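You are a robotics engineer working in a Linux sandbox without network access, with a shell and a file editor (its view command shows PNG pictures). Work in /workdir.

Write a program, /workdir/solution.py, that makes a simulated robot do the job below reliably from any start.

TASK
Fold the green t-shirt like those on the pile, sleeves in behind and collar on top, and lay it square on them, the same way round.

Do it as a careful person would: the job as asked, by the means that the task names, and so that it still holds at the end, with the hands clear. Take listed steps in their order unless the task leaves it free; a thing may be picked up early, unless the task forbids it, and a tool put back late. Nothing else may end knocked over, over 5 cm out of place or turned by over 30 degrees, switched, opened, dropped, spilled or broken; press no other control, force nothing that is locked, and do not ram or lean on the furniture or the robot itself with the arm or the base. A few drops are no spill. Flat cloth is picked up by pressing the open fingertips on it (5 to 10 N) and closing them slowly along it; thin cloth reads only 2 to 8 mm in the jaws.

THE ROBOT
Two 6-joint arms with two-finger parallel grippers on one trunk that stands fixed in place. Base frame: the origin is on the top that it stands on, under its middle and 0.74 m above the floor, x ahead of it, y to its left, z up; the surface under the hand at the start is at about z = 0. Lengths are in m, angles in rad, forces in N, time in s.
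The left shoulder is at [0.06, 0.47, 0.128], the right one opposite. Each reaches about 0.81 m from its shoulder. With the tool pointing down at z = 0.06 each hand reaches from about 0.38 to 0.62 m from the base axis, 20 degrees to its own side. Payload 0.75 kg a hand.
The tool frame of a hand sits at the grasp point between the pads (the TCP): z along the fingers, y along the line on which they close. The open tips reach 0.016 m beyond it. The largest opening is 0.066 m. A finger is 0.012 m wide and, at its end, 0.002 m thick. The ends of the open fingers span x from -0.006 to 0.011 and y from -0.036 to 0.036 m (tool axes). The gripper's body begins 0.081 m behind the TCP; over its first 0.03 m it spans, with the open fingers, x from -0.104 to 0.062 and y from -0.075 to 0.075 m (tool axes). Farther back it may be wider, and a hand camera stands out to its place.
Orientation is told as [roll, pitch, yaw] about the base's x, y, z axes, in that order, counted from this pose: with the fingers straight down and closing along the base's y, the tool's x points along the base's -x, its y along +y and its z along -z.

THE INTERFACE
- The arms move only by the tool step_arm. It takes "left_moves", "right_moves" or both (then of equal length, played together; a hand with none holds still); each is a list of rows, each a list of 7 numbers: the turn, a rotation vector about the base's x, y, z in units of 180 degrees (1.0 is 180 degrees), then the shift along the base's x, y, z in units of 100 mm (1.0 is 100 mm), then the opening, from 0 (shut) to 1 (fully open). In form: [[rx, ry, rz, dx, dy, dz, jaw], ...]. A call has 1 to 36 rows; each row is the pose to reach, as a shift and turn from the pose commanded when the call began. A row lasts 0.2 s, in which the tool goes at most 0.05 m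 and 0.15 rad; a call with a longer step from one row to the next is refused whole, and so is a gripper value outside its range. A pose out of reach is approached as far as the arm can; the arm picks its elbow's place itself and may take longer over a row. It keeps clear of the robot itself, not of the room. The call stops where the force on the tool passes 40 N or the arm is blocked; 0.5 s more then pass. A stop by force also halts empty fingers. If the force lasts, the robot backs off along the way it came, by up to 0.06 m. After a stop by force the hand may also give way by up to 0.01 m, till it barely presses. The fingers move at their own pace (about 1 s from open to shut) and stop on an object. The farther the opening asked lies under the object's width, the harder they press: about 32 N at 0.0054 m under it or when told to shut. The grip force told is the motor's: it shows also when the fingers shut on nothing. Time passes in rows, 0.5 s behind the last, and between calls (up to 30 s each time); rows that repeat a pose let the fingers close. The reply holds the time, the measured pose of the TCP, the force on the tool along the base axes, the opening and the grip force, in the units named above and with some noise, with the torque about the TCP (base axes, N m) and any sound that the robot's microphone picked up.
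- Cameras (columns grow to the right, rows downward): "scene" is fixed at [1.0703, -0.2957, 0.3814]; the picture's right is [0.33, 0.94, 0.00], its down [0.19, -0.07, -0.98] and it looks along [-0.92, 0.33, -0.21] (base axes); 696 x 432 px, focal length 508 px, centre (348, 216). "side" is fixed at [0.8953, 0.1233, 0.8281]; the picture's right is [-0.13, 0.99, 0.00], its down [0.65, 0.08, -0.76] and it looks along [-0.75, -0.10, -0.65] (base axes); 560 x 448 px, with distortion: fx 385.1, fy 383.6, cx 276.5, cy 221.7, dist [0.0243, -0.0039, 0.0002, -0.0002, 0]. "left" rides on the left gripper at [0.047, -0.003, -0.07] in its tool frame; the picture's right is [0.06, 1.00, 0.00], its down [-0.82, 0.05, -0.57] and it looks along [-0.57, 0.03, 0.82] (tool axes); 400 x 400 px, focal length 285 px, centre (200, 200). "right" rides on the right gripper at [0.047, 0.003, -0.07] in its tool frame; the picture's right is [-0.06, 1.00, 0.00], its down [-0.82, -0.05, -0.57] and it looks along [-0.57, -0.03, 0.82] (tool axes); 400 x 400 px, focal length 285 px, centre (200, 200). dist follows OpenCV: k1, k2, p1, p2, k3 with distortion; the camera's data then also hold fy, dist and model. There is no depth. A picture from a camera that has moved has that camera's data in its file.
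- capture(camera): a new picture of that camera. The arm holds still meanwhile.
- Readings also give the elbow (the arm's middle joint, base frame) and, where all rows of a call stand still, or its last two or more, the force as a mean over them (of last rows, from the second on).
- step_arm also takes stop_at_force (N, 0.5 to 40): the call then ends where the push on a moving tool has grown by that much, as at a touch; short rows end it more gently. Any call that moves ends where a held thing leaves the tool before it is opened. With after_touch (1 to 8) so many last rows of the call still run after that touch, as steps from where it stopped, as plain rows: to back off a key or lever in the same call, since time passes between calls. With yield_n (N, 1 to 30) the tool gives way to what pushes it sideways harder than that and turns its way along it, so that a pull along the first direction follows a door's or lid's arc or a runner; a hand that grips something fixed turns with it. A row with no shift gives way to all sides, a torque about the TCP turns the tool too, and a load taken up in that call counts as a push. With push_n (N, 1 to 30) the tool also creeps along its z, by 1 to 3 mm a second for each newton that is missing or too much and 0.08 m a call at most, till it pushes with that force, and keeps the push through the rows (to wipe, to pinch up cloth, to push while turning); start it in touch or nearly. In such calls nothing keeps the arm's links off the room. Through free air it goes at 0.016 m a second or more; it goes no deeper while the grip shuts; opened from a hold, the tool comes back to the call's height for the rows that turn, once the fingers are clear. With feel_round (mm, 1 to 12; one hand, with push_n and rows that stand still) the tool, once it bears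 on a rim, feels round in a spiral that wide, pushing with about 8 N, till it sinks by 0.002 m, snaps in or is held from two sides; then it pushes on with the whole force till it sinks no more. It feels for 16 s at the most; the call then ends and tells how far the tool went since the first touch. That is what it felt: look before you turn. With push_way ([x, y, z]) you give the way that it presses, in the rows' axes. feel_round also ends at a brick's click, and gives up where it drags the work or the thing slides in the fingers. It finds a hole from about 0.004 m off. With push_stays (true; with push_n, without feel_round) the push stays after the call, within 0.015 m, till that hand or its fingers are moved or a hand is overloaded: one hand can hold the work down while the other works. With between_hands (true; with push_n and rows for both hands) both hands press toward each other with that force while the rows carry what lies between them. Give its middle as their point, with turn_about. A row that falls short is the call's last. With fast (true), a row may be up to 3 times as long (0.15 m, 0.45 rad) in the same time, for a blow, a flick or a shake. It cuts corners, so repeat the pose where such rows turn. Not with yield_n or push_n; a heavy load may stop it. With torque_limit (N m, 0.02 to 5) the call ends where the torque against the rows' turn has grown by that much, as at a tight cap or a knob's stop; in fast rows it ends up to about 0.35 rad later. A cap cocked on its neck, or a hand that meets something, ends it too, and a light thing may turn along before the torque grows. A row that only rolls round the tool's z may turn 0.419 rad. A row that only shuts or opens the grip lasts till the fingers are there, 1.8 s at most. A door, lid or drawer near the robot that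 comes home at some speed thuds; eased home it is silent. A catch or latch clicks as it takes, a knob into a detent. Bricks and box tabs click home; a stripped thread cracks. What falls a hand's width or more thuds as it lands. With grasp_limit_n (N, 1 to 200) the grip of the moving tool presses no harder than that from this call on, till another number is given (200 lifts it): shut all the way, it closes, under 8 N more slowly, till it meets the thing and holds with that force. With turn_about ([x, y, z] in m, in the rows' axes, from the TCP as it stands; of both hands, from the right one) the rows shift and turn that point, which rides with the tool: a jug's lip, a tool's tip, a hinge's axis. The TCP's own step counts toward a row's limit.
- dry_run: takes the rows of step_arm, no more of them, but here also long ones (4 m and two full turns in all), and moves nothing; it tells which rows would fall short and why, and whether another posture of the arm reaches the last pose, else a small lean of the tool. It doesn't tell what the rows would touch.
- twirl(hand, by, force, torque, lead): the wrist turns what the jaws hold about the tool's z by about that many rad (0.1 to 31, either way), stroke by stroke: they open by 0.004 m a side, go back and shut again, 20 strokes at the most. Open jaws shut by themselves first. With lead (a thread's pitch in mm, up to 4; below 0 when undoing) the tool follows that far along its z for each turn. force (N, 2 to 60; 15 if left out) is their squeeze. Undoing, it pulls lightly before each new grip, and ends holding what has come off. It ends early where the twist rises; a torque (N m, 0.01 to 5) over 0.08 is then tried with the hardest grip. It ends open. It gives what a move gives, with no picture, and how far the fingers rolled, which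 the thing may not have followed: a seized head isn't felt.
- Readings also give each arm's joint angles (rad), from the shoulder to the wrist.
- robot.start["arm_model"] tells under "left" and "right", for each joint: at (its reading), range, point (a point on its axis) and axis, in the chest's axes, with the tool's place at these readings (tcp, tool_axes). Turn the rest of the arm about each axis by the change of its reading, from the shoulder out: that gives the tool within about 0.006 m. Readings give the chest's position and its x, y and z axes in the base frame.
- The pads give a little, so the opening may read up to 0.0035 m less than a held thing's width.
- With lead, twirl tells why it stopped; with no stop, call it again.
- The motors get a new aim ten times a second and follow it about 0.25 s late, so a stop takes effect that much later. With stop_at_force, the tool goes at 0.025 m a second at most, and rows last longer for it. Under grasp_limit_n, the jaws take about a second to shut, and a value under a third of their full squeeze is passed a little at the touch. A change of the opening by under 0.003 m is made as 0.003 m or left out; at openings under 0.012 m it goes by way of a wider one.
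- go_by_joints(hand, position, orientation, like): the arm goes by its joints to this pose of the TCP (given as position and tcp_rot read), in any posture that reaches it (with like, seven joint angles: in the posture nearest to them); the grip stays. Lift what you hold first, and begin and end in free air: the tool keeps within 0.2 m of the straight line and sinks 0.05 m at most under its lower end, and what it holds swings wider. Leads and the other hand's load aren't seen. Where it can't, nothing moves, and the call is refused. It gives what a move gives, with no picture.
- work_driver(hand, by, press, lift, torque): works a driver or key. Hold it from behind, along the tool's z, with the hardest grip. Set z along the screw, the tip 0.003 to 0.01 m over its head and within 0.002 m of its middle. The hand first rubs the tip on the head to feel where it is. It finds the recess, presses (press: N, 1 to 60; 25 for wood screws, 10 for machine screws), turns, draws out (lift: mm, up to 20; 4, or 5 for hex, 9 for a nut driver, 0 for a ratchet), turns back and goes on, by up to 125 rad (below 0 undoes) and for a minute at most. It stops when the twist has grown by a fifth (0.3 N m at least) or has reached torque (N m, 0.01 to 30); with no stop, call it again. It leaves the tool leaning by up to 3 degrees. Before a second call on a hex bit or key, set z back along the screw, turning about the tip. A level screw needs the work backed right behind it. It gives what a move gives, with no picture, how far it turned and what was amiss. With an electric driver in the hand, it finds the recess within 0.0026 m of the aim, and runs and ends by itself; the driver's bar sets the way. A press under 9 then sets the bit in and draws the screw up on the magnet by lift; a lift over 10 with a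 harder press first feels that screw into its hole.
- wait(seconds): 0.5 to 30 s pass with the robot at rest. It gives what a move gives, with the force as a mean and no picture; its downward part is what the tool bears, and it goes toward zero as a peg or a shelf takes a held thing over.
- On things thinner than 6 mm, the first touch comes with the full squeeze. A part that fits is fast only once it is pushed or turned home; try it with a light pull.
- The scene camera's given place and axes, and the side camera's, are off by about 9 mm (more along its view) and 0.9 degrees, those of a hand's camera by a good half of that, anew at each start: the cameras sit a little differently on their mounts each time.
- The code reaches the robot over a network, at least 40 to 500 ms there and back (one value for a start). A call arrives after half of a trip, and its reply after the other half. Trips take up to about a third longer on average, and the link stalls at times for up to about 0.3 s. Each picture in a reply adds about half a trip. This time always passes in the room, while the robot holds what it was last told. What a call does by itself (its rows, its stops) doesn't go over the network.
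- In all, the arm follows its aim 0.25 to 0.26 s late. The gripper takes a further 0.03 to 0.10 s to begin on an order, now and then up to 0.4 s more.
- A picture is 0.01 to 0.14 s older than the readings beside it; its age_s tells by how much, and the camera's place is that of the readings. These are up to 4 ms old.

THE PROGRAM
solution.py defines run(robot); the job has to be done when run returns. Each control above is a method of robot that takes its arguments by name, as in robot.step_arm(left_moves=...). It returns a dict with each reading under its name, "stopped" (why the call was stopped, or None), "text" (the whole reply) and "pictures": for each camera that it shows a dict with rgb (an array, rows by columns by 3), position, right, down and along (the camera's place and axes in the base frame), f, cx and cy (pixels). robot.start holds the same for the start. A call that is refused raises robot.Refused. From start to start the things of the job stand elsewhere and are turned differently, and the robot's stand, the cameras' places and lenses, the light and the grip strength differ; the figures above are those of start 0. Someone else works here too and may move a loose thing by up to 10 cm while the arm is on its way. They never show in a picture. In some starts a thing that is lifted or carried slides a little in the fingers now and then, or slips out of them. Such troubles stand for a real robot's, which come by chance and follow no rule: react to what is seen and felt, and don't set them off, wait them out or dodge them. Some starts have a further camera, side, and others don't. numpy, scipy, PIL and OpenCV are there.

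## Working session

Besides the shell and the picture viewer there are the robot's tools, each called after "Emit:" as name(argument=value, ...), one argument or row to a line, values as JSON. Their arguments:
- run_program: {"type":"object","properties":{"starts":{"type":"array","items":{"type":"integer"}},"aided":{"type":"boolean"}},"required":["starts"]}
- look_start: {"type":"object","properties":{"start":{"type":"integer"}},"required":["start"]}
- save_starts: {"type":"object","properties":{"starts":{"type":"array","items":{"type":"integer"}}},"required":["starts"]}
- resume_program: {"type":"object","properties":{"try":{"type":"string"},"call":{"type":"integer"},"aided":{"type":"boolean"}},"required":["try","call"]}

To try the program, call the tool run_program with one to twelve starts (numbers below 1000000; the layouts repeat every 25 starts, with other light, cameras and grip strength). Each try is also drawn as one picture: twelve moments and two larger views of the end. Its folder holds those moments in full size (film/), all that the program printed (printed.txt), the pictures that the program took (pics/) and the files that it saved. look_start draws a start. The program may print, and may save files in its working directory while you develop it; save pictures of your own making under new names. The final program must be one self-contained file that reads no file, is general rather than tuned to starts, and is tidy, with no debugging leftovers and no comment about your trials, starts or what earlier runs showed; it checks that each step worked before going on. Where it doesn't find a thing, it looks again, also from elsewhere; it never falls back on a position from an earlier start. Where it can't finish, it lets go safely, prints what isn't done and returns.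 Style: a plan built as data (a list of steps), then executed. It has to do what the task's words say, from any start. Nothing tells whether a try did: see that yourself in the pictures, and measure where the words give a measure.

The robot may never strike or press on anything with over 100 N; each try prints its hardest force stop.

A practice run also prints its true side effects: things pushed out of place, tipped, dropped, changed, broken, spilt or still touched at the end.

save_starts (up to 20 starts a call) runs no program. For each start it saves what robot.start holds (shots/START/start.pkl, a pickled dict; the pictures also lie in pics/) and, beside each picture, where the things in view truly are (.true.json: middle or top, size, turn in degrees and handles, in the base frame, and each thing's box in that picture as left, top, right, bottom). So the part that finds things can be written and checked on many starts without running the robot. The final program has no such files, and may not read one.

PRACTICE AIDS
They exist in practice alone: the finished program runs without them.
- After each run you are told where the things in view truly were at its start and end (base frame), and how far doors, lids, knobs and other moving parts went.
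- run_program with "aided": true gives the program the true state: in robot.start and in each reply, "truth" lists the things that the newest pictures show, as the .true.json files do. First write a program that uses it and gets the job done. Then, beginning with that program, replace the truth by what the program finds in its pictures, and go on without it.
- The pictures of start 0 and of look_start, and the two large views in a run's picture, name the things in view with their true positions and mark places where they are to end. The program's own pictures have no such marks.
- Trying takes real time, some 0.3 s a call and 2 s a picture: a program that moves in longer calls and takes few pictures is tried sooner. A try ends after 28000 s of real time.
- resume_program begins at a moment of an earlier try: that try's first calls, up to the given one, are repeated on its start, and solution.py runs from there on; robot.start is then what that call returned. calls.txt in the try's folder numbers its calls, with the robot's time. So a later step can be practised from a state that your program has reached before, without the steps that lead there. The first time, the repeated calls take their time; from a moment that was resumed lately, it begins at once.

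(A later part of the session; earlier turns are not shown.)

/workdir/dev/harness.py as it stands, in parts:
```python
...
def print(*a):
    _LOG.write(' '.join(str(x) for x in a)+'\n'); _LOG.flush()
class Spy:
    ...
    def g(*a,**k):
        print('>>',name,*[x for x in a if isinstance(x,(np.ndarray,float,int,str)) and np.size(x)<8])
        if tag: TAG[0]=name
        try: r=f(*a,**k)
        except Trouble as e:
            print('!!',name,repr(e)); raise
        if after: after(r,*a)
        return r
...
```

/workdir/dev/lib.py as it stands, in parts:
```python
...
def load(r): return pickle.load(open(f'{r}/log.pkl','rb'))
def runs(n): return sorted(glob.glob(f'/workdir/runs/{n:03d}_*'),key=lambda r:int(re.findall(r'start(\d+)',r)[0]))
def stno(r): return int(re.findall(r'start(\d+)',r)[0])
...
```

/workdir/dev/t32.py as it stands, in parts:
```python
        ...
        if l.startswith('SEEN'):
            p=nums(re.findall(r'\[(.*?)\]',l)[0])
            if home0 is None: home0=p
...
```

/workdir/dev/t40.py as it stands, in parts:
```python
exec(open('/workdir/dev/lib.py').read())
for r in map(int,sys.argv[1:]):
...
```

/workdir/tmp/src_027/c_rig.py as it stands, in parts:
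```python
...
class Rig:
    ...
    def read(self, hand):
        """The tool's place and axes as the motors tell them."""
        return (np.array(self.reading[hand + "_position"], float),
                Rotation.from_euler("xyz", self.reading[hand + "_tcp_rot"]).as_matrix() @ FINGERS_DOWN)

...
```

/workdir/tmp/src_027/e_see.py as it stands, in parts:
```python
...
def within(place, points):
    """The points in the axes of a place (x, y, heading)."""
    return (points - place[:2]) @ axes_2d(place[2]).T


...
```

```bash
cd /workdir && awk '/^>> stack/{c++} c==1' runs/027_start127/log.txt | head -90 | cut -c1-250
```

```text
>> stack
  #247 [3340s t=534.4] rows=3 {'fast': True} | r [0.4612, -0.0822, 0.4625] F[-0.7, 0.5, 1.2] gap 0.066
       off(mm) r [ 5.  2. -0.] aim [ 0.459 -0.087  0.456  0.918  0.579  3.62   0.066]
>> parcel_layout [0. 1.]
PARCEL L 0.225 [0.603 0.107 1.501] box (array([ 0.582, -0.005,  1.501]), array([0.113, 0.088]), np.float64(0.013653646116991672)) edges [0.086 0.069 0.103 0.078] bee [-0.141 -0.   ]
>> pinch_crease 0.0
  #249 [3367s t=538.1] rows=14 {'fast': True} | r [0.4934, -0.1048, 0.0591] F[1.6, 0.3, 1.4] gap 0.0434
       off(mm) r [-5. -4.  4.] aim [ 0.499 -0.105  0.054  0.022  0.349  1.509  0.043]
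  #250 [3378s t=539.4] rows=3 {} | r [0.4951, -0.1016, 0.0255] F[0.2, 0.9, 2.7] gap 0.0434
       off(mm) r [-3. -1.  2.] aim [ 0.499 -0.105  0.023  0.022  0.349  1.509  0.043]
  #251 [3402s t=541.5] rows=5 {'push_n': 7} | r [0.499, -0.1009, 0.0207] F[-0.4, -2.6, 6.2] gap 0.0059
       off(mm) r [ 1. -0. -3.] aim [ 0.499 -0.105  0.023  0.022  0.349  1.509  0.   ]
CREASE gaps 0.0043 0.0059 width 0.166 spin -1.66 {'left': np.float64(0.15), 'right': np.float64(0.35)}
  #252 [3455s t=548.9] rows=33 {} | l [0.3951, 0.0781, 0.4061] F[-0.5, -0.5, -0.7] gap 0.004 | r [0.211, 0.0881, 0.4152] F[1.6, 2.0, 1.7] gap 0.005
       off(mm) l [  2.  -5. -14.] aim [ 0.391  0.081  0.419  0.192 -0.724 -0.071  0.   ] r [ 6.  2. -8.] aim [ 0.21   0.085  0.416  0.612  0.803 -0.159  0.   ]
  #253 [3503s t=555.0] rows=27 {} | l [0.3988, 0.1067, 0.0663] F[4.0, -5.4, 1.2] gap 0.004 | r [0.2132, 0.1313, 0.0781] F[0.8, 1.8, 1.3] gap 0.0047
       off(mm) l [ -5.  -1. -12.] aim [ 0.402  0.107  0.077 -0.191 -0.276 -0.071  0.   ] r [ 1.  1. -5.] aim [ 0.216  0.126  0.076  0.43   0.137 -0.159  0.   ]
  #254 [3513s t=556.2] rows=1 {} | r [0.2096, 0.131, 0.0735] F[-0.2, -10.0, -0.1] gap 0.0347
       off(mm) r [ -3.   1. -10.] aim [ 0.216  0.126  0.076  0.43   0.137 -0.159  0.035]
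  #255 [3524s t=557.4] rows=3 {} | r [0.2132, 0.1642, 0.0863] F[-1.3, -7.3, -0.7] gap 0.0347
       off(mm) r [ -3.  -1. -13.] aim [ 0.221  0.16   0.091  0.47   0.292 -0.159  0.035]
  #256 [3533s t=558.7] rows=3 {} | r [0.2123, 0.1671, 0.1635] F[0.4, 3.1, -1.3] gap 0.0347
       off(mm) r [ -3.   3. -34.] aim [ 0.221  0.16   0.19   0.507  0.437 -0.159  0.035]
  #257 [3558s t=562.1] rows=14 {'fast': True} | r [0.296, -0.0017, 0.4506] F[1.1, 4.4, 3.0] gap 0.0657
       off(mm) r [ 2. 10. -7.] aim [ 0.297 -0.012  0.451  0.612  0.72   3.959  0.066]
>> parcel_layout [ 0.99  -0.142]
PARCEL L 0.233 [ 0.422  0.013 -0.256] box (array([ 0.309,  0.038, -0.256]), array([0.116, 0.091]), np.float64(0.012972468347770577)) edges [0.082 0.101 0.086 0.08 ] bee [-0.145  0.   ]
>> lies_square 0.014
STACKERR False 0.014 [  2.   2.   4.   9.   6.   6.   5. -11.] bee [-0.035  0.009] beyond 0.017 pile [ 0.316  0.036 -0.143]
   SLABS [([0.322, 0.031, 0.031], -99.0), ([0.321, 0.022, 0.01], -99.0)]
   TRUTH [[0.386, 0.046, 0.043], [0.354, 0.051, 0.047], [0.373, 0.048, 0.043], [0.33, -0.001, 0.063]] [0.431, 0.02, 0.043] 0.3 0.091
>> pinch_crease 0.042
  #259 [3580s t=565.0] rows=10 {'fast': True} | r [0.2219, 0.1415, 0.1092] F[-0.1, 0.4, 1.4] gap 0.0338
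       off(mm) r [-2. -4.  8.] aim [0.228 0.141 0.096 0.241 0.308 2.878 0.034]
  #260 [3589s t=566.3] rows=3 {} | r [0.221, 0.1429, 0.0762] F[0.1, 0.3, 2.3] gap 0.0338
       off(mm) r [-3. -3.  6.] aim [0.228 0.141 0.065 0.241 0.308 2.878 0.034]
  #261 [3607s t=568.3] rows=5 {'push_n': 7} | r [0.2235, 0.1446, 0.0602] F[-1.2, -4.7, 0.8] gap 0.0
       off(mm) r [ -0.  -1. -10.] aim [0.228 0.141 0.065 0.241 0.308 2.878 0.   ]
!! pinch_crease Miss('the fingers shut on nothing')
  #262 [3618s t=569.5] rows=1 {} | r [0.2242, 0.1462, 0.0607] F[0.2, 1.4, 2.0] gap 0.0298
       off(mm) r [1. 2. 0.] aim [0.227 0.14  0.055 0.235 0.281 2.881 0.03 ]
  #263 [3627s t=570.4] rows=1 {} | r [0.2241, 0.1431, 0.0633] F[-1.1, -4.4, -1.8] gap 0.0298
       off(mm) r [  0.  -1. -12.] aim [0.227 0.14  0.07  0.235 0.281 2.881 0.03 ]
  #264 [3643s t=571.9] rows=4 {} | r [0.2273, 0.1488, 0.1773] F[-0.4, -0.5, -2.4] gap 0.0301
       off(mm) r [  4.   6. -18.] aim [0.227 0.14  0.19  0.27  0.406 2.881 0.03 ]
  #265 [3660s t=573.7] rows=6 {'fast': True} | r [0.3047, -0.0033, 0.4523] F[0.2, 0.3, -2.2] gap 0.066
       off(mm) r [10.  8. -5.] aim [ 0.297 -0.012  0.451  0.612  0.72   3.959  0.066]
>> parcel_layout [ 0.99  -0.142]
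PARCEL L 0.232 [ 0.43   0.022 -0.195] box (array([ 0.315,  0.036, -0.195]), array([0.116, 0.089]), np.float64(0.010296906624063532)) edges [0.081 0.103 0.076 0.085] bee [-0.148 -0.   ]
>> pinch_crease 0.042
  #267 [3680s t=576.7] rows=10 {'fast': True} | r [0.2219, 0.1271, 0.1102] F[-1.0, -7.8, -0.9] gap 0.0335
       off(mm) r [-4. -6.  9.] aim [0.229 0.13  0.096 0.214 0.204 2.964 0.034]
  #268 [3689s t=577.9] rows=3 {} | r [0.2224, 0.1327, 0.0804] F[0.0, 2.4, 0.8] gap 0.0335
       off(mm) r [-3. -1. 10.] aim [0.229 0.13  0.065 0.214 0.204 2.964 0.034]
  #269 [3704s t=579.9] rows=5 {'push_n': 7} | r [0.2265, 0.1327, 0.0638] F[-2.0, -8.0, 0.3] gap 0.0
       off(mm) r [ 1. -1. -7.] aim [0.229 0.13  0.065 0.214 0.204 2.964 0.   ]
!! pinch_crease Miss('the fingers shut on nothing')
  #270 [3713s t=581.2] rows=1 {} | r [0.2266, 0.1341, 0.0639] F[0.5, -0.5, 1.8] gap 0.0298
       off(mm) r [0. 1. 0.] aim [0.23  0.128 0.059 0.217 0.205 2.962 0.03 ]
  #271 [3720s t=582.0] rows=1 {} | r [0.2266, 0.1317, 0.0706] F[-1.3, -5.2, -1.8] gap 0.0301
       off(mm) r [ 0. -1. -8.] aim [0.23  0.128 0.074 0.217 0.205 2.962 0.03 ]
  #272 [3733s t=583.2] rows=3 {} | r [0.227, 0.1344, 0.1781] F[-0.3, -1.0, -2.7] gap 0.0301
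       off(mm) r [  1.   3. -17.] aim [0.23  0.128 0.19  0.261 0.359 2.962 0.03 ]
  #273 [3748s t=585.1] rows=6 {'fast': True} | r [0.2988, 0.0041, 0.46] F[-0.6, -2.0, -3.3] gap 0.066
       off(mm) r [ 4. 15.  3.] aim [ 0.297 -0.012  0.451  0.612  0.72   3.959  0.066]
  #275 [3757s t=586.4] rows=2 {'fast': True} | r [0.3511, -0.0365, 0.4617] F[1.9, 5.5, 5.0] gap 0.066
       off(mm) r [6. 9. 5.] aim [ 0.347 -0.046  0.451  0.685  0.651  3.855  0.066]
>> parcel_layout [ 0.99  -0.142]
PARCEL L 0.230 [ 0.433  0.026 -0.152] box (array([ 0.318,  0.034, -0.152]), array([0.115, 0.089]), np.float64(0.00993670141877638)) edges [0.083 0.102 0.075 0.086] bee [-0.147  0.   ]
>> pinch_crease 0.042
  #277 [3776s t=589.3] rows=10 {'fast': True} | r [0.2216, 0.1163, 0.1078] F[0.2, 2.0, 1.3] gap 0.0344
       off(mm) r [-6. -9.  6.] aim [0.23  0.121 0.096 0.216 0.212 3.016 0.034]
  #278 [3785s t=590.5] rows=3 {} | r [0.2251, 0.1194, 0.0776] F[0.2, 0.8, 1.8] gap 0.0344
       off(mm) r [-2. -6.  7.] aim [0.23  0.121 0.065 0.216 0.212 3.016 0.034]
  #279 [3800s t=592.6] rows=5 {'push_n': 7} | r [0.228, 0.1224, 0.0639] F[0.7, 1.3, 1.4] gap 0.0
       off(mm) r [ 1. -3. -6.] aim [0.23  0.121 0.065 0.216 0.212 3.016 0.   ]
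!! pinch_crease Miss('the fingers shut on nothing')
  #280 [3811s t=593.8] rows=1 {} | r [0.2274, 0.1221, 0.0614] F[-1.3, 0.0, 2.5] gap 0.0298
       off(mm) r [-1. -0. -2.] aim [0.231 0.118 0.059 0.23  0.22  3.01  0.03 ]
  #281 [3817s t=594.6] rows=1 {} | r [0.2281, 0.1217, 0.0725] F[-2.1, -7.4, -0.5] gap 0.0301
       off(mm) r [-0. -1. -6.] aim [0.231 0.118 0.074 0.23  0.22  3.01  0.03 ]
  #282 [3828s t=595.9] rows=3 {} | r [0.2313, 0.1224, 0.1815] F[-0.5, -1.8, -1.6] gap 0.0301
       off(mm) r [  3.   2. -14.] aim [0.231 0.118 0.19  0.255 0.306 3.01  0.03 ]
  #283 [3845s t=597.7] rows=6 {'fast': True} | r [0.3001, -0.0007, 0.4476] F[-0.6, -0.8, -3.1] gap 0.0654
       off(mm) r [  6.  10. -10.] aim [ 0.297 -0.012  0.451  0.612  0.72   3.959  0.066]
  #285 [3857s t=599.0] rows=2 {'fast': True} | r [0.3558, -0.0441, 0.4547] F[2.9, 4.3, 4.9] gap 0.0654
       off(mm) r [ 7.  4. -2.] aim [ 0.351 -0.049  0.451  0.686  0.651  3.856  0.066]
>> parcel_layout [ 0.99  -0.142]
PARCEL L 0.227 [ 0.436  0.045 -0.064] box (array([ 0.322,  0.034, -0.064]), array([0.113, 0.088]), np.float64(0.011490523263559593)) edges [0.07  0.108 0.069 0.097] bee [-0.147 -0.   ]
!! stack Trouble('the shirt does not lie square on the pile')
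```

```bash
cd /workdir && awk '/^>> fold_sides/{c++} c==1' runs/027_start131/log.txt | grep -v "^SEEN\|SLABS" | head -135 | grep -v "^  #.*fast" | cut -c1-220
```

```text
>> fold_sides
  #118 [1266s t=225.9] rows=3 {} | l [0.1581, 0.1923, 0.117] F[-0.3, -0.5, -2.8] gap 0.0354 | r [0.1562, -0.1188, 0.1072] F[0.7, 0.5, -1.6] gap 0.0345
       off(mm) l [ -3.   5. -11.] aim [0.166 0.194 0.13  0.4   0.    1.15  0.035] r [ -0.  -7. -16.] aim [ 0.166 -0.114  0.13   0.4    0.    -1.18   0.035]
       off(mm) l [-1. -2. -4.] aim [ 0.343  0.163  0.487  0.527 -0.528 -3.714  0.066] r [ 1.  4. -4.] aim [ 0.343 -0.163  0.487  0.527  0.528  3.714  0.066]
SHIRT #121 t=230.2 area 0.075 bee 0.0036 misfit 0.165 L 0.200 up -2.78 hem [0.373 0.124] edges [0.215 0.138 0.057 0.077 0.    0.   ] open False face 1
   TRUTH [[0.379, 0.194, 0.002], [0.354, -0.099, 0.006], [0.299, -0.125, 0.001], [0.311, 0.234, 0.001]] [0.415, 0.047, 0.002] 0.51 0.032
>> half_layout [1. 0.]
HALF L 0.228 [0.415 0.05  0.048] edges [0.162 0.165 0.203 0.203] top [-0.022 -0.029] bee [-0.158 -0.003]
>> pinch_crease 0.0
       off(mm) l [-3.  1.  3.] aim [ 0.197 -0.066  0.053  0.468  0.046  0.099  0.048] r [-3. -2.  0.] aim [ 0.369 -0.049  0.053 -0.468 -0.046  3.24   0.048]
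  #123 [1291s t=236.7] rows=3 {} | l [0.1898, -0.0726, 0.0212] F[-0.4, 0.4, 3.0] gap 0.0487 | r [0.3658, -0.0388, 0.0286] F[2.2, 2.4, 9.9] gap 0.0473
       off(mm) l [-2.  1.  2.] aim [ 0.197 -0.066  0.022  0.468  0.046  0.099  0.048] r [-2.  0.  5.] aim [ 0.369 -0.049  0.022 -0.468 -0.046  3.24   0.048]
  #124 [1362s t=243.2] rows=5 {'push_n': 7} | l [0.192, -0.0748, 0.0206] F[-2.0, 3.6, 7.8] gap 0.0038 | r [0.3647, -0.0378, 0.0286] F[4.4, 4.3, 13.5] gap 0.0064
       off(mm) l [ 0. -1.  1.] aim [ 0.197 -0.066  0.022  0.468  0.046  0.099  0.   ] r [-3.  1.  5.] aim [ 0.369 -0.049  0.022 -0.468 -0.046  3.24   0.   ]
CREASE gaps 0.0038 0.0064 width 0.156 spin -1.69 {'left': np.float64(0.47), 'right': np.float64(0.47)}
  #125 [1433s t=250.2] rows=32 {} | l [0.5426, 0.1094, 0.368] F[-5.4, 3.0, -3.5] gap 0.0032 | r [0.5399, -0.0658, 0.3643] F[-6.0, -4.7, -5.2] gap 0.0049
       off(mm) l [  3.   1. -12.] aim [ 0.538  0.115  0.376  0.541 -0.649 -1.593  0.   ] r [  2.   0. -15.] aim [ 0.538 -0.072  0.374  0.607  0.726  1.557  0.   ]
  #126 [1497s t=255.5] rows=23 {} | l [0.5193, 0.1095, 0.0269] F[4.8, -2.9, 5.4] gap 0.0032 | r [0.5242, -0.0703, 0.0343] F[5.3, 3.1, 8.6] gap 0.0049
       off(mm) l [ 6.  1. -9.] aim [ 0.509  0.113  0.034  0.3   -0.47  -1.593  0.   ] r [10. -4. -2.] aim [ 0.509 -0.069  0.034  0.3    0.47   1.557  0.   ]
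  #127 [1515s t=256.7] rows=1 {} | l [0.5208, 0.1124, 0.028] F[3.6, -2.5, 4.4] gap 0.0345
       off(mm) l [ 7.  4. -8.] aim [ 0.509  0.113  0.034  0.3   -0.47  -1.593  0.035]
  #128 [1528s t=257.7] rows=2 {} | l [0.4769, 0.1118, 0.0291] F[3.9, -2.5, -1.4] gap 0.0354
       off(mm) l [ -2.   4. -22.] aim [ 0.474  0.113  0.049  0.3   -0.47  -1.593  0.035]
>> fetch_pile
  #129 [1545s t=259.1] rows=4 {} | l [0.4776, 0.1104, 0.1689] F[0.1, -0.6, -1.9] gap 0.0354
       off(mm) l [  0.   4. -24.] aim [ 0.474  0.113  0.19   0.3   -0.47  -1.593  0.035]
       off(mm) l [ 1. -1. -2.] aim [ 0.571  0.413  0.448  0.792  0.165 -2.932  0.066]
>> see_pile False 2.393765551161065
>> shove left [-0.654 -0.756]
       off(mm) l [-1. -1.  2.] aim [0.648 0.518 0.055 0.036 0.031 0.858 0.066]
  #133 [1643s t=266.4] rows=3 {} | l [0.6549, 0.5122, 0.0174] F[3.5, -0.3, 3.0] gap 0.0655
       off(mm) l [-0. -0. -2.] aim [0.648 0.518 0.021 0.026 0.03  0.858 0.066]
  #134 [1709s t=270.6] rows=18 {} | l [0.4759, 0.31, 0.0209] F[5.3, -0.8, -1.4] gap 0.0658
       off(mm) l [ 1.  4. -7.] aim [ 0.469  0.312  0.029 -0.183 -0.212  0.858  0.066]
  #135 [1733s t=272.2] rows=5 {} | l [0.4999, 0.3356, 0.1796] F[-0.2, 0.3, -2.5] gap 0.0658
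       off(mm) l [ 2.  4. -9.] aim [ 0.492  0.338  0.19  -0.183 -0.212  0.858  0.066]
PUSH left lean -0.04 [0.648 0.518] [0.469 0.312]
       off(mm) l [ 6. -6. -3.] aim [ 0.421  0.231  0.448  0.761 -0.247 -3.456  0.066]
>> see_pile False 2.4286721362009516
>> shove left [-0.128 -0.992]
       off(mm) l [-2. -0. 13.] aim [ 0.464  0.357  0.055 -0.168 -0.224  0.928  0.066]
  #139 [1876s t=281.8] rows=3 {} | l [0.4669, 0.3521, 0.0269] F[-0.4, -1.4, 1.8] gap 0.0658
       off(mm) l [-3.  0.  8.] aim [ 0.464  0.357  0.02  -0.168 -0.224  0.928  0.066]
  #140 [1923s t=285.2] rows=14 {} | l [0.3108, 0.1364, 0.0299] F[-2.3, 3.8, 1.8] gap 0.0658
       off(mm) l [-3.  6. -0.] aim [ 0.31   0.137  0.029 -0.036 -0.278  1.443  0.066]
  #141 [1945s t=286.9] rows=5 {} | l [0.3179, 0.1671, 0.1788] F[0.8, 0.2, -2.3] gap 0.0658
       off(mm) l [  1.   3. -12.] aim [ 0.315  0.172  0.19  -0.036 -0.278  1.443  0.066]
PUSH left lean 0.24 [0.464 0.357] [0.31  0.137]
       off(mm) l [ 3. -1.  1.] aim [ 0.323  0.052  0.449  0.638 -0.595 -3.865  0.066]
>> see_pile False 3.0133438985924785
>> stack
       off(mm) l [ 3. -1.  0.] aim [ 0.459  0.087  0.456  0.918 -0.579 -3.62   0.066]
>> parcel_layout [-0. -1.]
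PARCEL L 0.225 [ 0.596 -0.115 -1.571] box (array([ 0.577, -0.003, -1.571]), array([0.112, 0.071]), np.float64(0.012628865979382009)) edges [0.046 0.062 0.052 0.094] bee [-0.148  0.   ]
>> pinch_crease 0.0
       off(mm) l [-2.  1.  7.] aim [ 0.513  0.102  0.055  0.008 -0.15   1.625  0.034]
  #147 [2116s t=299.2] rows=3 {} | l [0.5136, 0.0959, 0.0283] F[0.0, 0.2, 1.9] gap 0.0339
       off(mm) l [-2.  2.  4.] aim [ 0.513  0.102  0.024  0.008 -0.15   1.625  0.034]
  #148 [2148s t=301.4] rows=5 {'push_n': 7} | l [0.5169, 0.0936, 0.0231] F[-0.4, 1.3, 8.5] gap 0.0023
       off(mm) l [ 2. -0. -1.] aim [ 0.513  0.102  0.024  0.008 -0.15   1.625  0.   ]
CREASE gaps 0.0023 0.0049 width 0.167 spin -1.68 {'left': np.float64(0.15), 'right': np.float64(0.35)}
  #149 [2229s t=308.8] rows=34 {} | l [0.4294, 0.0715, 0.4087] F[-0.5, -1.5, 0.9] gap 0.002 | r [0.2541, 0.0803, 0.3998] F[1.6, -2.6, -0.9] gap 0.0043
       off(mm) l [ -0.  -7. -14.] aim [ 0.429  0.085  0.418  0.294 -0.773 -0.051  0.   ] r [ 14.  -3. -11.] aim [ 0.245  0.076  0.415  0.691  0.748 -0.123  0.   ]
  #150 [2311s t=314.6] rows=26 {} | l [0.4313, 0.0958, 0.0621] F[4.4, -5.4, 2.4] gap 0.0023 | r [0.2531, 0.1149, 0.0678] F[-1.2, -5.8, 7.4] gap 0.0035
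       off(mm) l [ -9.  -7. -15.] aim [ 0.438  0.111  0.077 -0.17  -0.289 -0.051  0.   ] r [10. -7. -1.] aim [ 0.25   0.116  0.076  0.468  0.105 -0.123  0.   ]
  #151 [2328s t=315.8] rows=1 {} | l [0.4353, 0.102, 0.0615] F[3.1, -2.1, -0.1] gap 0.0351
       off(mm) l [ -5.  -1. -16.] aim [ 0.438  0.111  0.077 -0.17  -0.289 -0.051  0.035]
  #152 [2341s t=316.9] rows=2 {} | l [0.4409, 0.1379, 0.0723] F[4.9, -3.9, -1.1] gap 0.0351
       off(mm) l [ -3.   0. -20.] aim [ 0.44   0.145  0.092 -0.17  -0.289 -0.051  0.035]
  #153 [2356s t=318.1] rows=3 {} | l [0.4408, 0.1368, 0.1652] F[1.5, 0.0, -2.4] gap 0.0351
       off(mm) l [ -2.  -0. -25.] aim [ 0.44   0.145  0.19  -0.17  -0.289 -0.051  0.035]
       off(mm) l [-1. -5. -4.] aim [ 0.32   0.053  0.449  0.638 -0.595 -3.865  0.066]
>> parcel_layout [-0.998  0.067]
PARCEL L 0.218 [0.208 0.056 2.996] box (array([0.315, 0.036, 2.996]), array([0.109, 0.083]), np.float64(0.010284232349393477)) edges [0.088 0.03  0.083 0.081] bee [-0.146  0.   ]
>> lies_square 0.014
STACKERR False 0.014 [ 15.  15.  -9. -23. -15. -15. -14. -11.] bee [-0.028 -0.001] beyond 0.018 pile [0.324 0.035 3.074]
   TRUTH [[0.245, 0.076, 0.043], [0.255, 0.081, 0.048], [0.296, -0.003, 0.06], [0.32, 0.055, 0.043]] [0.201, 0.048, 0.045] 0.26 0.088
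>> pinch_crease 0.042
       off(mm) l [-2.  2.  6.] aim [ 0.423  0.098  0.097 -0.149  0.014 -0.095  0.034]
  #157 [2466s t=327.5] rows=3 {} | l [0.423, 0.0898, 0.0689] F[0.0, -0.4, 2.0] gap 0.0336
       off(mm) l [-1.  1.  5.] aim [ 0.423  0.098  0.066 -0.149  0.014 -0.095  0.034]
  #158 [2496s t=329.7] rows=5 {'push_n': 7} | l [0.4213, 0.0854, 0.0638] F[1.2, -3.1, 6.8] gap 0.002
       off(mm) l [-3. -4. -1.] aim [ 0.423  0.098  0.066 -0.149  0.014 -0.095  0.   ]
CREASE gaps 0.002 0.0035 width 0.153 spin 0.06 {'left': np.float64(0.15), 'right': np.float64(0.35)}
  #159 [2533s t=332.7] rows=11 {} | l [0.4366, 0.0527, 0.3993] F[1.1, -1.5, 0.2] gap 0.002 | r [0.2655, 0.0685, 0.3848] F[1.2, -0.1, -2.5] gap 0.0035
       off(mm) l [  4.  -6. -23.] aim [ 0.432  0.065  0.417  0.318 -0.819 -0.048  0.   ] r [  9.   5. -26.] aim [ 0.262  0.056  0.416  0.708  0.667 -0.067  0.   ]
  #160 [2597s t=338.7] rows=27 {} | l [0.4445, 0.1116, 0.061] F[6.4, -3.6, -0.4] gap 0.002 | r [0.2723, 0.1215, 0.0671] F[-0.3, -4.6, 7.6] gap 0.0032
       off(mm) l [ -1.   2. -16.] aim [ 0.443  0.118  0.077 -0.17  -0.289 -0.048  0.   ] r [10. -6. -1.] aim [ 0.268  0.122  0.076  0.495  0.149 -0.067  0.   ]
  #161 [2613s t=339.9] rows=1 {} | l [0.4452, 0.1135, 0.0604] F[5.4, -2.6, -0.2] gap 0.0351
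       off(mm) l [ -1.   3. -17.] aim [ 0.443  0.118  0.077 -0.17  -0.289 -0.048  0.035]
  #162 [2627s t=340.9] rows=2 {} | l [0.4514, 0.1468, 0.0757] F[4.8, -2.5, -1.1] gap 0.0351
       off(mm) l [  3.   2. -16.] aim [ 0.445  0.153  0.092 -0.17  -0.289 -0.048  0.035]
  #163 [2646s t=342.1] rows=3 {} | l [0.4527, 0.1456, 0.171] F[0.2, -1.1, -1.8] gap 0.0351
       off(mm) l [  5.   1. -19.] aim [ 0.445  0.153  0.19  -0.17  -0.289 -0.048  0.035]
       off(mm) l [ 3. -1. -6.] aim [ 0.32   0.053  0.449  0.638 -0.595 -3.865  0.066]
>> parcel_layout [-0.998  0.067]
PARCEL L 0.216 [0.238 0.065 3.092] box (array([0.344, 0.029, 3.092]), array([0.108, 0.092]), np.float64(0.01117189483553023)) edges [0.119 0.022 0.124 0.06 ] bee [-0.149  0.   ]
>> lies_square 0.016
STACKERR False 0.016 [-25. -25.   9.  17.  -8.  -8.  -0.   3.] bee [-0.06  -0.026] beyond 0.020 pile [0.324 0.035 3.074]
   TRUTH [[0.305, 0.055, 0.043], [0.27, 0.081, 0.044], [0.287, -0.004, 0.052], [0.371, 0.015, 0.043]] [0.229, 0.048, 0.043] 0.29 0.083
>> pinch_crease 0.042
       off(mm) l [-2.  2.  7.] aim [ 0.439  0.108  0.097 -0.15   0.01  -0.069  0.034]
  #167 [2792s t=351.6] rows=3 {} | l [0.4383, 0.1019, 0.07] F[1.5, -2.1, 2.2] gap 0.0336
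       off(mm) l [-3.  2.  6.] aim [ 0.439  0.108  0.066 -0.15   0.01  -0.069  0.034]
  #168 [2837s t=354.1] rows=5 {'push_n': 7} | l [0.4395, 0.1019, 0.0597] F[4.4, -4.4, 10.3] gap 0.0017
       off(mm) l [-1.  2. -5.] aim [ 0.439  0.108  0.066 -0.15   0.01  -0.069  0.   ]
CREASE gaps 0.0017 0.0029 width 0.149 spin -0.01 {'left': np.float64(0.15), 'right': np.float64(0.35)}
  #169 [2884s t=356.9] rows=10 {} | l [0.4286, 0.0511, 0.4104] F[1.1, -1.3, 0.5] gap 0.0014 | r [0.2647, 0.0682, 0.3834] F[0.8, -0.8, -1.7] gap 0.0029
       off(mm) l [  1.  -5. -12.] aim [ 0.427  0.063  0.417  0.306 -0.816 -0.079  0.   ] r [ 10.   7. -28.] aim [ 0.26   0.053  0.416  0.703  0.658 -0.078  0.   ]
  #170 [2950s t=363.0] rows=27 {} | l [0.4357, 0.1116, 0.0631] F[5.9, -4.8, 1.5] gap 0.0014 | r [0.2693, 0.1256, 0.0663] F[0.5, -0.8, 4.6] gap 0.0026
       off(mm) l [ -5.  -3. -14.] aim [ 0.438  0.122  0.077 -0.17  -0.289 -0.079  0.   ] r [ 8. -5. -2.] aim [ 0.267  0.126  0.076  0.499  0.168 -0.078  0.   ]
  #171 [2961s t=364.2] rows=1 {} | l [0.4363, 0.1129, 0.0624] F[4.0, -3.5, -0.6] gap 0.0354
       off(mm) l [ -5.  -1. -15.] aim [ 0.438  0.122  0.077 -0.17  -0.289 -0.079  0.035]
  #172 [2969s t=365.2] rows=2 {} | l [0.4438, 0.1477, 0.0763] F[4.9, -3.0, -1.4] gap 0.0354
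       off(mm) l [ -0.  -2. -16.] aim [ 0.44   0.157  0.092 -0.17  -0.289 -0.079  0.035]
  #173 [2979s t=366.4] rows=3 {} | l [0.4438, 0.1461, 0.1692] F[0.2, -1.0, -1.7] gap 0.0354
       off(mm) l [  0.  -3. -21.] aim [ 0.44   0.157  0.19  -0.17  -0.289 -0.079  0.035]
       off(mm) l [-1. -1.  2.] aim [ 0.32   0.053  0.449  0.638 -0.595 -3.865  0.066]
>> parcel_layout [-0.998  0.067]
PARCEL L 0.216 [0.235 0.082 2.97 ] box (array([0.336, 0.03 , 2.97 ]), array([0.108, 0.096]), np.float64(0.01577419838772251)) edges [0.129 0.011 0.13  0.057] bee [-0.144 -0.   ]
>> lies_square 0.018
```

```bash
cd /workdir && for s in 126 142 141 144 138; do grep -A2 "^END" runs/027_start$s/log.txt | cut -c1-200; done; python - <<'E'
import pickle
d=pickle.load(open('/workdir/runs/027_start141/log.pkl','rb')); print(d['views'][-1]['truth'])
E
python - <<'E'
import cv2,glob,numpy as np
ims=[]
for s in (126,142,141,144,138):
    fs=sorted(glob.glob(f'/workdir/runs/027_start{s}/film/*')); print(fs[-3:])
E
```

```text
END 581.2 3179.4140663146973
   TRUTH [[0.284, 0.462, 0.047], [0.248, 0.495, 0.051], [0.304, 0.454, 0.058], [0.323, 0.508, 0.042]] [0.198, 0.473, 0.043] 0.31 0.072
   SLABS [([0.303, 0.48, 0.031], 91.0), ([0.3, 0.478, 0.01], 91.0)]
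END 571.2 3385.3676557540894
   TRUTH [[0.358, 0.503, 0.043], [0.327, 0.535, 0.043], [0.38, 0.466, 0.053], [0.428, 0.507, 0.043]] [0.298, 0.501, 0.044] 0.29 0.072
   SLABS [([0.395, 0.496, 0.031], 82.0), ([0.397, 0.501, 0.01], 80.0)]
END 343.3 2336.3600492477417
   TRUTH [[0.401, -0.343, 0.046], [0.373, -0.387, 0.047], [0.365, -0.363, 0.043], [0.343, -0.409, 0.062]] [0.418, -0.395, 0.043] 0.28 0.076
   SLABS [([0.316, -0.376, 0.031], -95.0), ([0.315, -0.38, 0.01], -95.0)]
END 469.2 3163.6296210289
   TRUTH [[0.404, -0.348, 0.043], [0.358, -0.383, 0.05], [0.373, -0.389, 0.045], [0.332, -0.436, 0.067]] [0.408, -0.386, 0.043] 0.28 0.084
   SLABS [([0.314, -0.383, 0.031], -92.0), ([0.314, -0.385, 0.01], -92.0)]
END 359.2 2253.304546356201
   TRUTH [[0.567, -0.334, 0.043], [0.594, -0.384, 0.055], [0.576, -0.397, 0.042], [0.573, -0.43, 0.065]] [0.624, -0.351, 0.043] 0.29 0.08
   SLABS [([0.544, -0.417, 0.031], -48.0), ([0.547, -0.42, 0.01], -48.0)]
[{'name': 'green t-shirt', 'centre': [0.305, -0.379, 0.055], 'corners': [[0.407, -0.472, 0.047], [0.412, -0.294, 0.051], [0.216, -0.284, 0.048], [0.194, -0.434, 0.07]], 'top_z': 0.076, 'own_corners': [[0.401, -0.343, 0.046], [0.373, -0.387, 0.047], [0.365, -0.363, 0.043], [0.343, -0.409, 0.062]], 'lies_open': 0.28, 'neck': [0.418, -0.395, 0.043]}, {'name': 'folded t-shirt', 'centre': [0.316, -0.376, 0.031], 'size': [0.189, 0.229, 0.021], 'yaw': -95.0, 'tilt': 0, 'foot_top_z': [0.021, 0.042]}, {'name': 'folded t-shirt', 'centre': [0.315, -0.38, 0.01], 'size': [0.189, 0.229, 0.021], 'yaw': -95.0, 'tilt': 0, 'foot_top_z': [-0.002, 0.022]}]
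['/workdir/runs/027_start126/film/09_387s.png', '/workdir/runs/027_start126/film/10_486s.png', '/workdir/runs/027_start126/film/11_581s.png']
['/workdir/runs/027_start142/film/09_371s.png', '/workdir/runs/027_start142/film/10_470s.png', '/workdir/runs/027_start142/film/11_571s.png']
['/workdir/runs/027_start141/film/09_258s.png', '/workdir/runs/027_start141/film/10_302s.png', '/workdir/runs/027_start141/film/11_343s.png']
['/workdir/runs/027_start144/film/09_332s.png', '/workdir/runs/027_start144/film/10_391s.png', '/workdir/runs/027_start144/film/11_469s.png']
['/workdir/runs/027_start138/film/09_263s.png', '/workdir/runs/027_start138/film/10_311s.png', '/workdir/runs/027_start138/film/11_359s.png']
```

View /workdir/runs/027_start144/film.png

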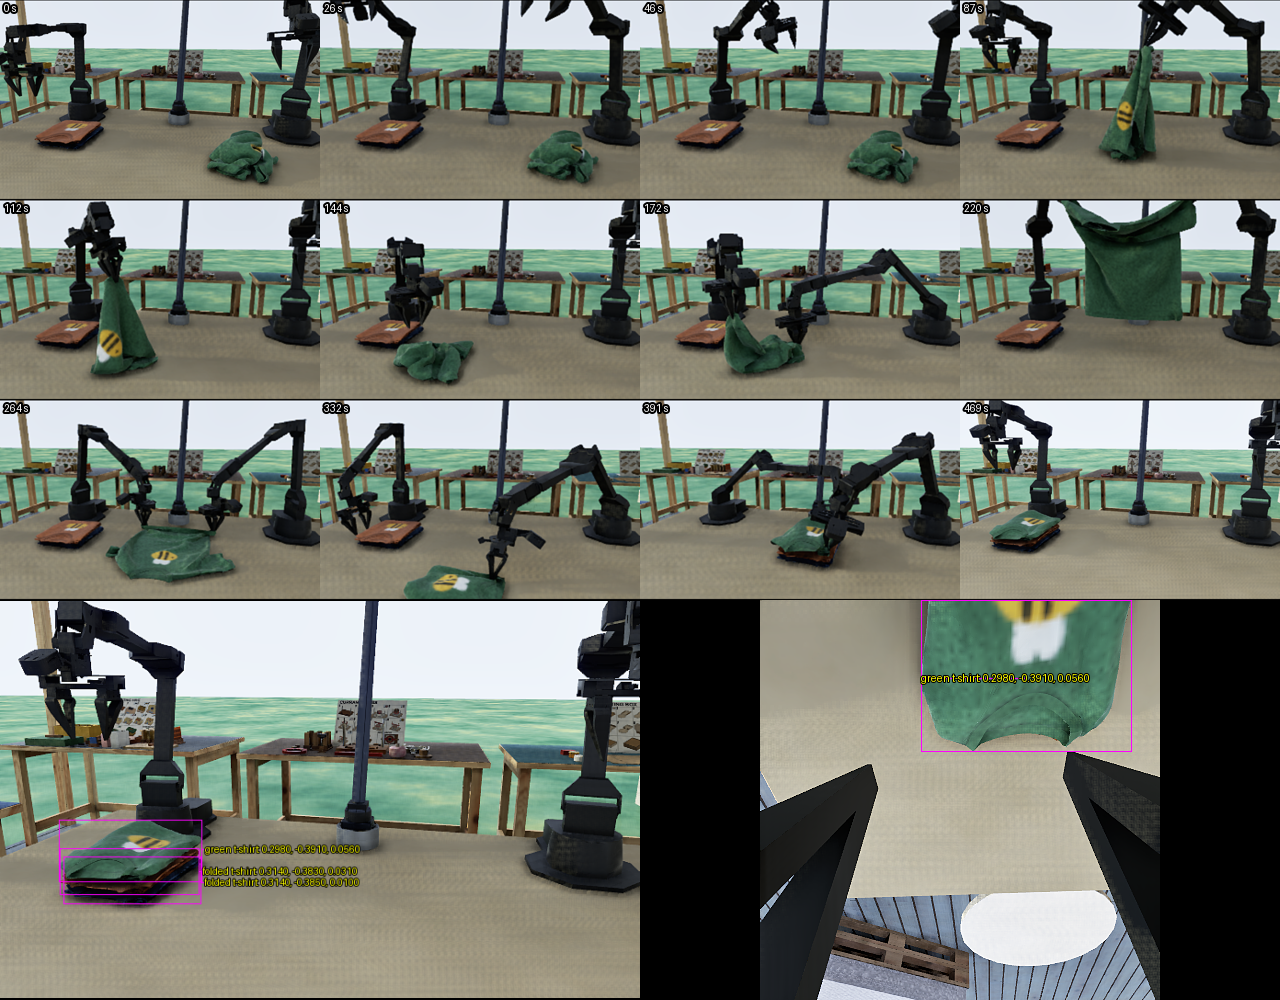

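```bash
cd /workdir && cat > dev/t41.py <<'E'
exec(open('/workdir/dev/lib.py').read())
import ast
for r in map(int,sys.argv[1:]):
  for d in runs(r):
    L=open(d+'/log.txt').read().split('\n'); first=False; tr=None
    for i,l in enumerate(L):
        if l.strip().startswith('TRUTH'): tr=ast.literal_eval(re.findall(r'\[\[.*\]\]',l)[0])
        if l.startswith('HALF'):
            f=lambda s:np.array(s.split(),float); g=re.findall(r'\[(.*?)\]',l); place,top,bee=f(g[0]),f(g[2]),f(g[3]); Lh=float(l.split()[2])
            hem=within(place,np.array(tr)[:2,:2]); txt=f"{stno(d)} L {Lh} fb {Lh+bee[0]:.3f} hem-bee {hem[:,0]-bee[0]} top-bee {top-bee[0]} beev {bee[1]}"; first=True; par=None
        if l.startswith('PARCEL') and first and par is None: par=re.findall(r'PARCEL L (\S+).*edges (\[.*?\]) bee (\[.*?\])',l)[0]
        if l.startswith('STACKERR') and first:
            first=False; print(txt,'\n       parked',*par,'\n       ',re.sub(r'STACKERR \w+ (0\.\d+ )?','',l)[:130])
E
python dev/t41.py 26 27
```

```text
100 L 0.234 fb 0.089 hem-bee [0.079 0.067] top-bee [0.115 0.129] beev 0.004 
       parked 0.227 [0.067 0.087 0.065 0.103] [-0.123  0.   ] 
        [12. 12. -5.  3. -4. -4.  8. 19.] bee [-0.008 -0.002] beyond 0.019 pile [0.347 0.008 3.294]
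102 L 0.223 fb 0.076 hem-bee [0.097 0.109] top-bee [0.127 0.132] beev 0.001 
       parked 0.216 [0.084 0.074 0.092 0.082] [-0.132  0.   ] 
        [-17. -17.   2.  20.  11.  11.   4.  -7.] bee [-0.044  0.016] beyond 0.023 pile [0.315 0.014 0.117]
103 L 0.219 fb 0.066 hem-bee [0.128 0.126] top-bee [0.138 0.138] beev -0.001 
       parked 0.213 [0.08  0.076 0.081 0.091] [-0.144 -0.   ] 
        [-15. -15.  -3.  13.  -4.  -4.  12.  14.] bee [-0.053 -0.012] beyond 0.019 pile [0.327 0.004 3.294]
104 L 0.221 fb 0.068 hem-bee [0.123 0.11 ] top-bee [0.139 0.132] beev -0.004 
       parked 0.222 [0.074 0.084 0.073 0.097] [-0.143  0.   ] 
        [  5.   5.  -9. -11. -10. -10.   3.  19.] bee [-0.03  -0.001] beyond 0.019 pile [0.349 0.018 3.285]
107 L 0.218 fb 0.063 hem-bee [0.14  0.101] top-bee [0.145 0.129] beev -0.001 
       parked 0.203 [0.094 0.08  0.091 0.08 ] [-0.14  0.  ] 
        [-21. -21.  -3.  11.   0.   0.  15.   6.] bee [-0.054  0.011] beyond 0.015 pile [ 0.34  -0.007  0.082]
109 L 0.226 fb 0.073 hem-bee [0.12  0.116] top-bee [0.133 0.131] beev 0.006 
       parked 0.221 [0.074 0.102 0.074 0.11 ] [-0.142  0.   ] 
        [ 1.  1. -2.  9.  3.  3.  1. 10.] bee [-0.037 -0.005] beyond 0.010 pile [0.331 0.002 3.32 ]
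111 L 0.222 fb 0.066 hem-bee [0.135 0.108] top-bee [0.139 0.141] beev -0.007 
       parked 0.219 [0.084 0.092 0.094 0.092] [-0.149  0.   ] 
        [ -3.  -3.  -7. -10.   2.   2.  10.  13.] bee [-0.034 -0.019] beyond 0.017 pile [0.353 0.017 3.276]
113 L 0.228 fb 0.074 hem-bee [0.117 0.084] top-bee [0.124 0.135] beev 0.006 
       parked 0.229 [0.086 0.089 0.089 0.085] [-0.151 -0.   ] 
        [-4. -4.  5. 16.  6.  6. 14.  2.] bee [-0.047  0.016] beyond 0.017 pile [ 0.333 -0.013  0.1  ]
114 L 0.222 fb 0.076 hem-bee [0.13  0.066] top-bee [0.128 0.126] beev 0.006 
       parked 0.211 [0.088 0.078 0.086 0.083] [-0.131 -0.   ] 
        [-24. -24.   3.  25.   4.   4.   3.  -5.] bee [-0.052  0.017] beyond 0.029 pile [ 0.312 -0.003  0.126]
115 L 0.222 fb 0.078 hem-bee [0.124 0.091] top-bee [0.128 0.118] beev 0.0 
       parked 0.212 [0.089 0.06  0.091 0.061] [-0.134  0.   ] 
        [-19. -19.  -1.  16.   2.   2.  -1. -21.] bee [-0.045  0.01 ] beyond 0.016 pile [0.306 0.003 0.509]
118 L 0.228 fb 0.079 hem-bee [0.102 0.1  ] top-bee [0.127 0.125] beev 0.011 
       parked 0.216 [0.08  0.102 0.09  0.1  ] [-0.138 -0.   ] 
        [-8. -8.  0. 12.  1.  1. 15.  5.] bee [-0.043  0.017] beyond 0.016 pile [ 0.321 -0.021  0.317]
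126 L 0.228 fb 0.074 hem-bee [0.094 0.091] top-bee [0.135 0.135] beev 0.002 
       parked 0.225 [0.051 0.083 0.054 0.108] [-0.14 -0.  ] 
        [ 4.  4. -3. 13.  8.  8. -6.  3.] bee [-0.037  0.001] beyond 0.014 pile [ 0.335  0.041 -3.051]
127 L 0.226 fb 0.072 hem-bee [0.106 0.109] top-bee [0.136 0.134] beev 0.001 
       parked 0.225 [0.086 0.069 0.103 0.078] [-0.141 -0.   ] 
        [  2.   2.   4.   9.   6.   6.   5. -11.] bee [-0.035  0.009] beyond 0.017 pile [ 0.316  0.036 -0.143]
130 L 0.232 fb 0.091 hem-bee [0.054 0.047] top-bee [0.126 0.138] beev -0.002 
       parked 0.268 [0.062 0.094 0.06  0.094] [-0.134  0.   ] 
        [ 15.  15.   0.  35.  -2.  -2.  -8. -25.] bee [0.012 0.007] beyond 0.036 pile [ 0.339  0.058 -3.147]
131 L 0.228 fb 0.070 hem-bee [0.129 0.09 ] top-bee [0.136 0.129] beev -0.003 
       parked 0.225 [0.046 0.062 0.052 0.094] [-0.148  0.   ] 
        [ 15.  15.  -9. -23. -15. -15. -14. -11.] bee [-0.028 -0.001] beyond 0.018 pile [0.324 0.035 3.074]
132 L 0.247 fb 0.107 hem-bee [0.03  0.026] top-bee [0.112 0.131] beev -0.005 
       parked 0.277 [0.088 0.062 0.097 0.071] [-0.13 -0.  ] 
        [ 33.  33.  21.  50.  -9.  -9.  -2. -24.] bee [-0.004 -0.006] beyond 0.050 pile [0.324 0.032 0.062]
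135 L 0.231 fb 0.088 hem-bee [0.071 0.074] top-bee [0.122 0.124] beev 0.008 
       parked 0.271 [0.043 0.085 0.05  0.098] [-0.137  0.   ] 
        [ 23.  23.  13.  39. -13. -13. -20.  -4.] bee [0.003 0.011] beyond 0.042 pile [ 0.339  0.038 -3.051]
138 L 0.232 fb 0.083 hem-bee [0.112 0.084] top-bee [0.122 0.13 ] beev 0.006 
       parked 0.226 [0.096 0.073 0.098 0.066] [-0.139  0.   ] 
        [  3.   3.  -3.   7.  -2.  -2.  -2. -17.] bee [-0.037 -0.001] beyond 0.007 pile [0.319 0.015 0.166]
141 L 0.216 fb 0.075 hem-bee [0.107 0.107] top-bee [0.121 0.12 ] beev 0.011 
       parked 0.212 [0.075 0.087 0.089 0.085] [-0.136 -0.   ] 
        [  0.   0.  -8.   1. -11. -11.   4. -15.] bee [-0.04   0.006] beyond 0.005 pile [ 0.322  0.03  -0.1  ]
142 L 0.22 fb 0.073 hem-bee [0.108 0.107] top-bee [0.129 0.132] beev 0.005 
       parked 0.212 [0.071 0.096 0.072 0.1  ] [-0.132 -0.   ] 
        [-7. -7. -6.  6. -0. -0. -5.  6.] bee [-0.041  0.001] beyond 0.007 pile [ 0.324  0.04  -3.092]
144 L 0.224 fb 0.073 hem-bee [0.13  0.099] top-bee [0.139 0.135] beev 0.01 
       parked 0.213 [0.084 0.07  0.092 0.072] [-0.136 -0.   ] 
        [-1. -1. -4.  6. -8. -8. 15. -5.] bee [-0.039  0.003] beyond 0.016 pile [ 0.322  0.027 -0.122]
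```

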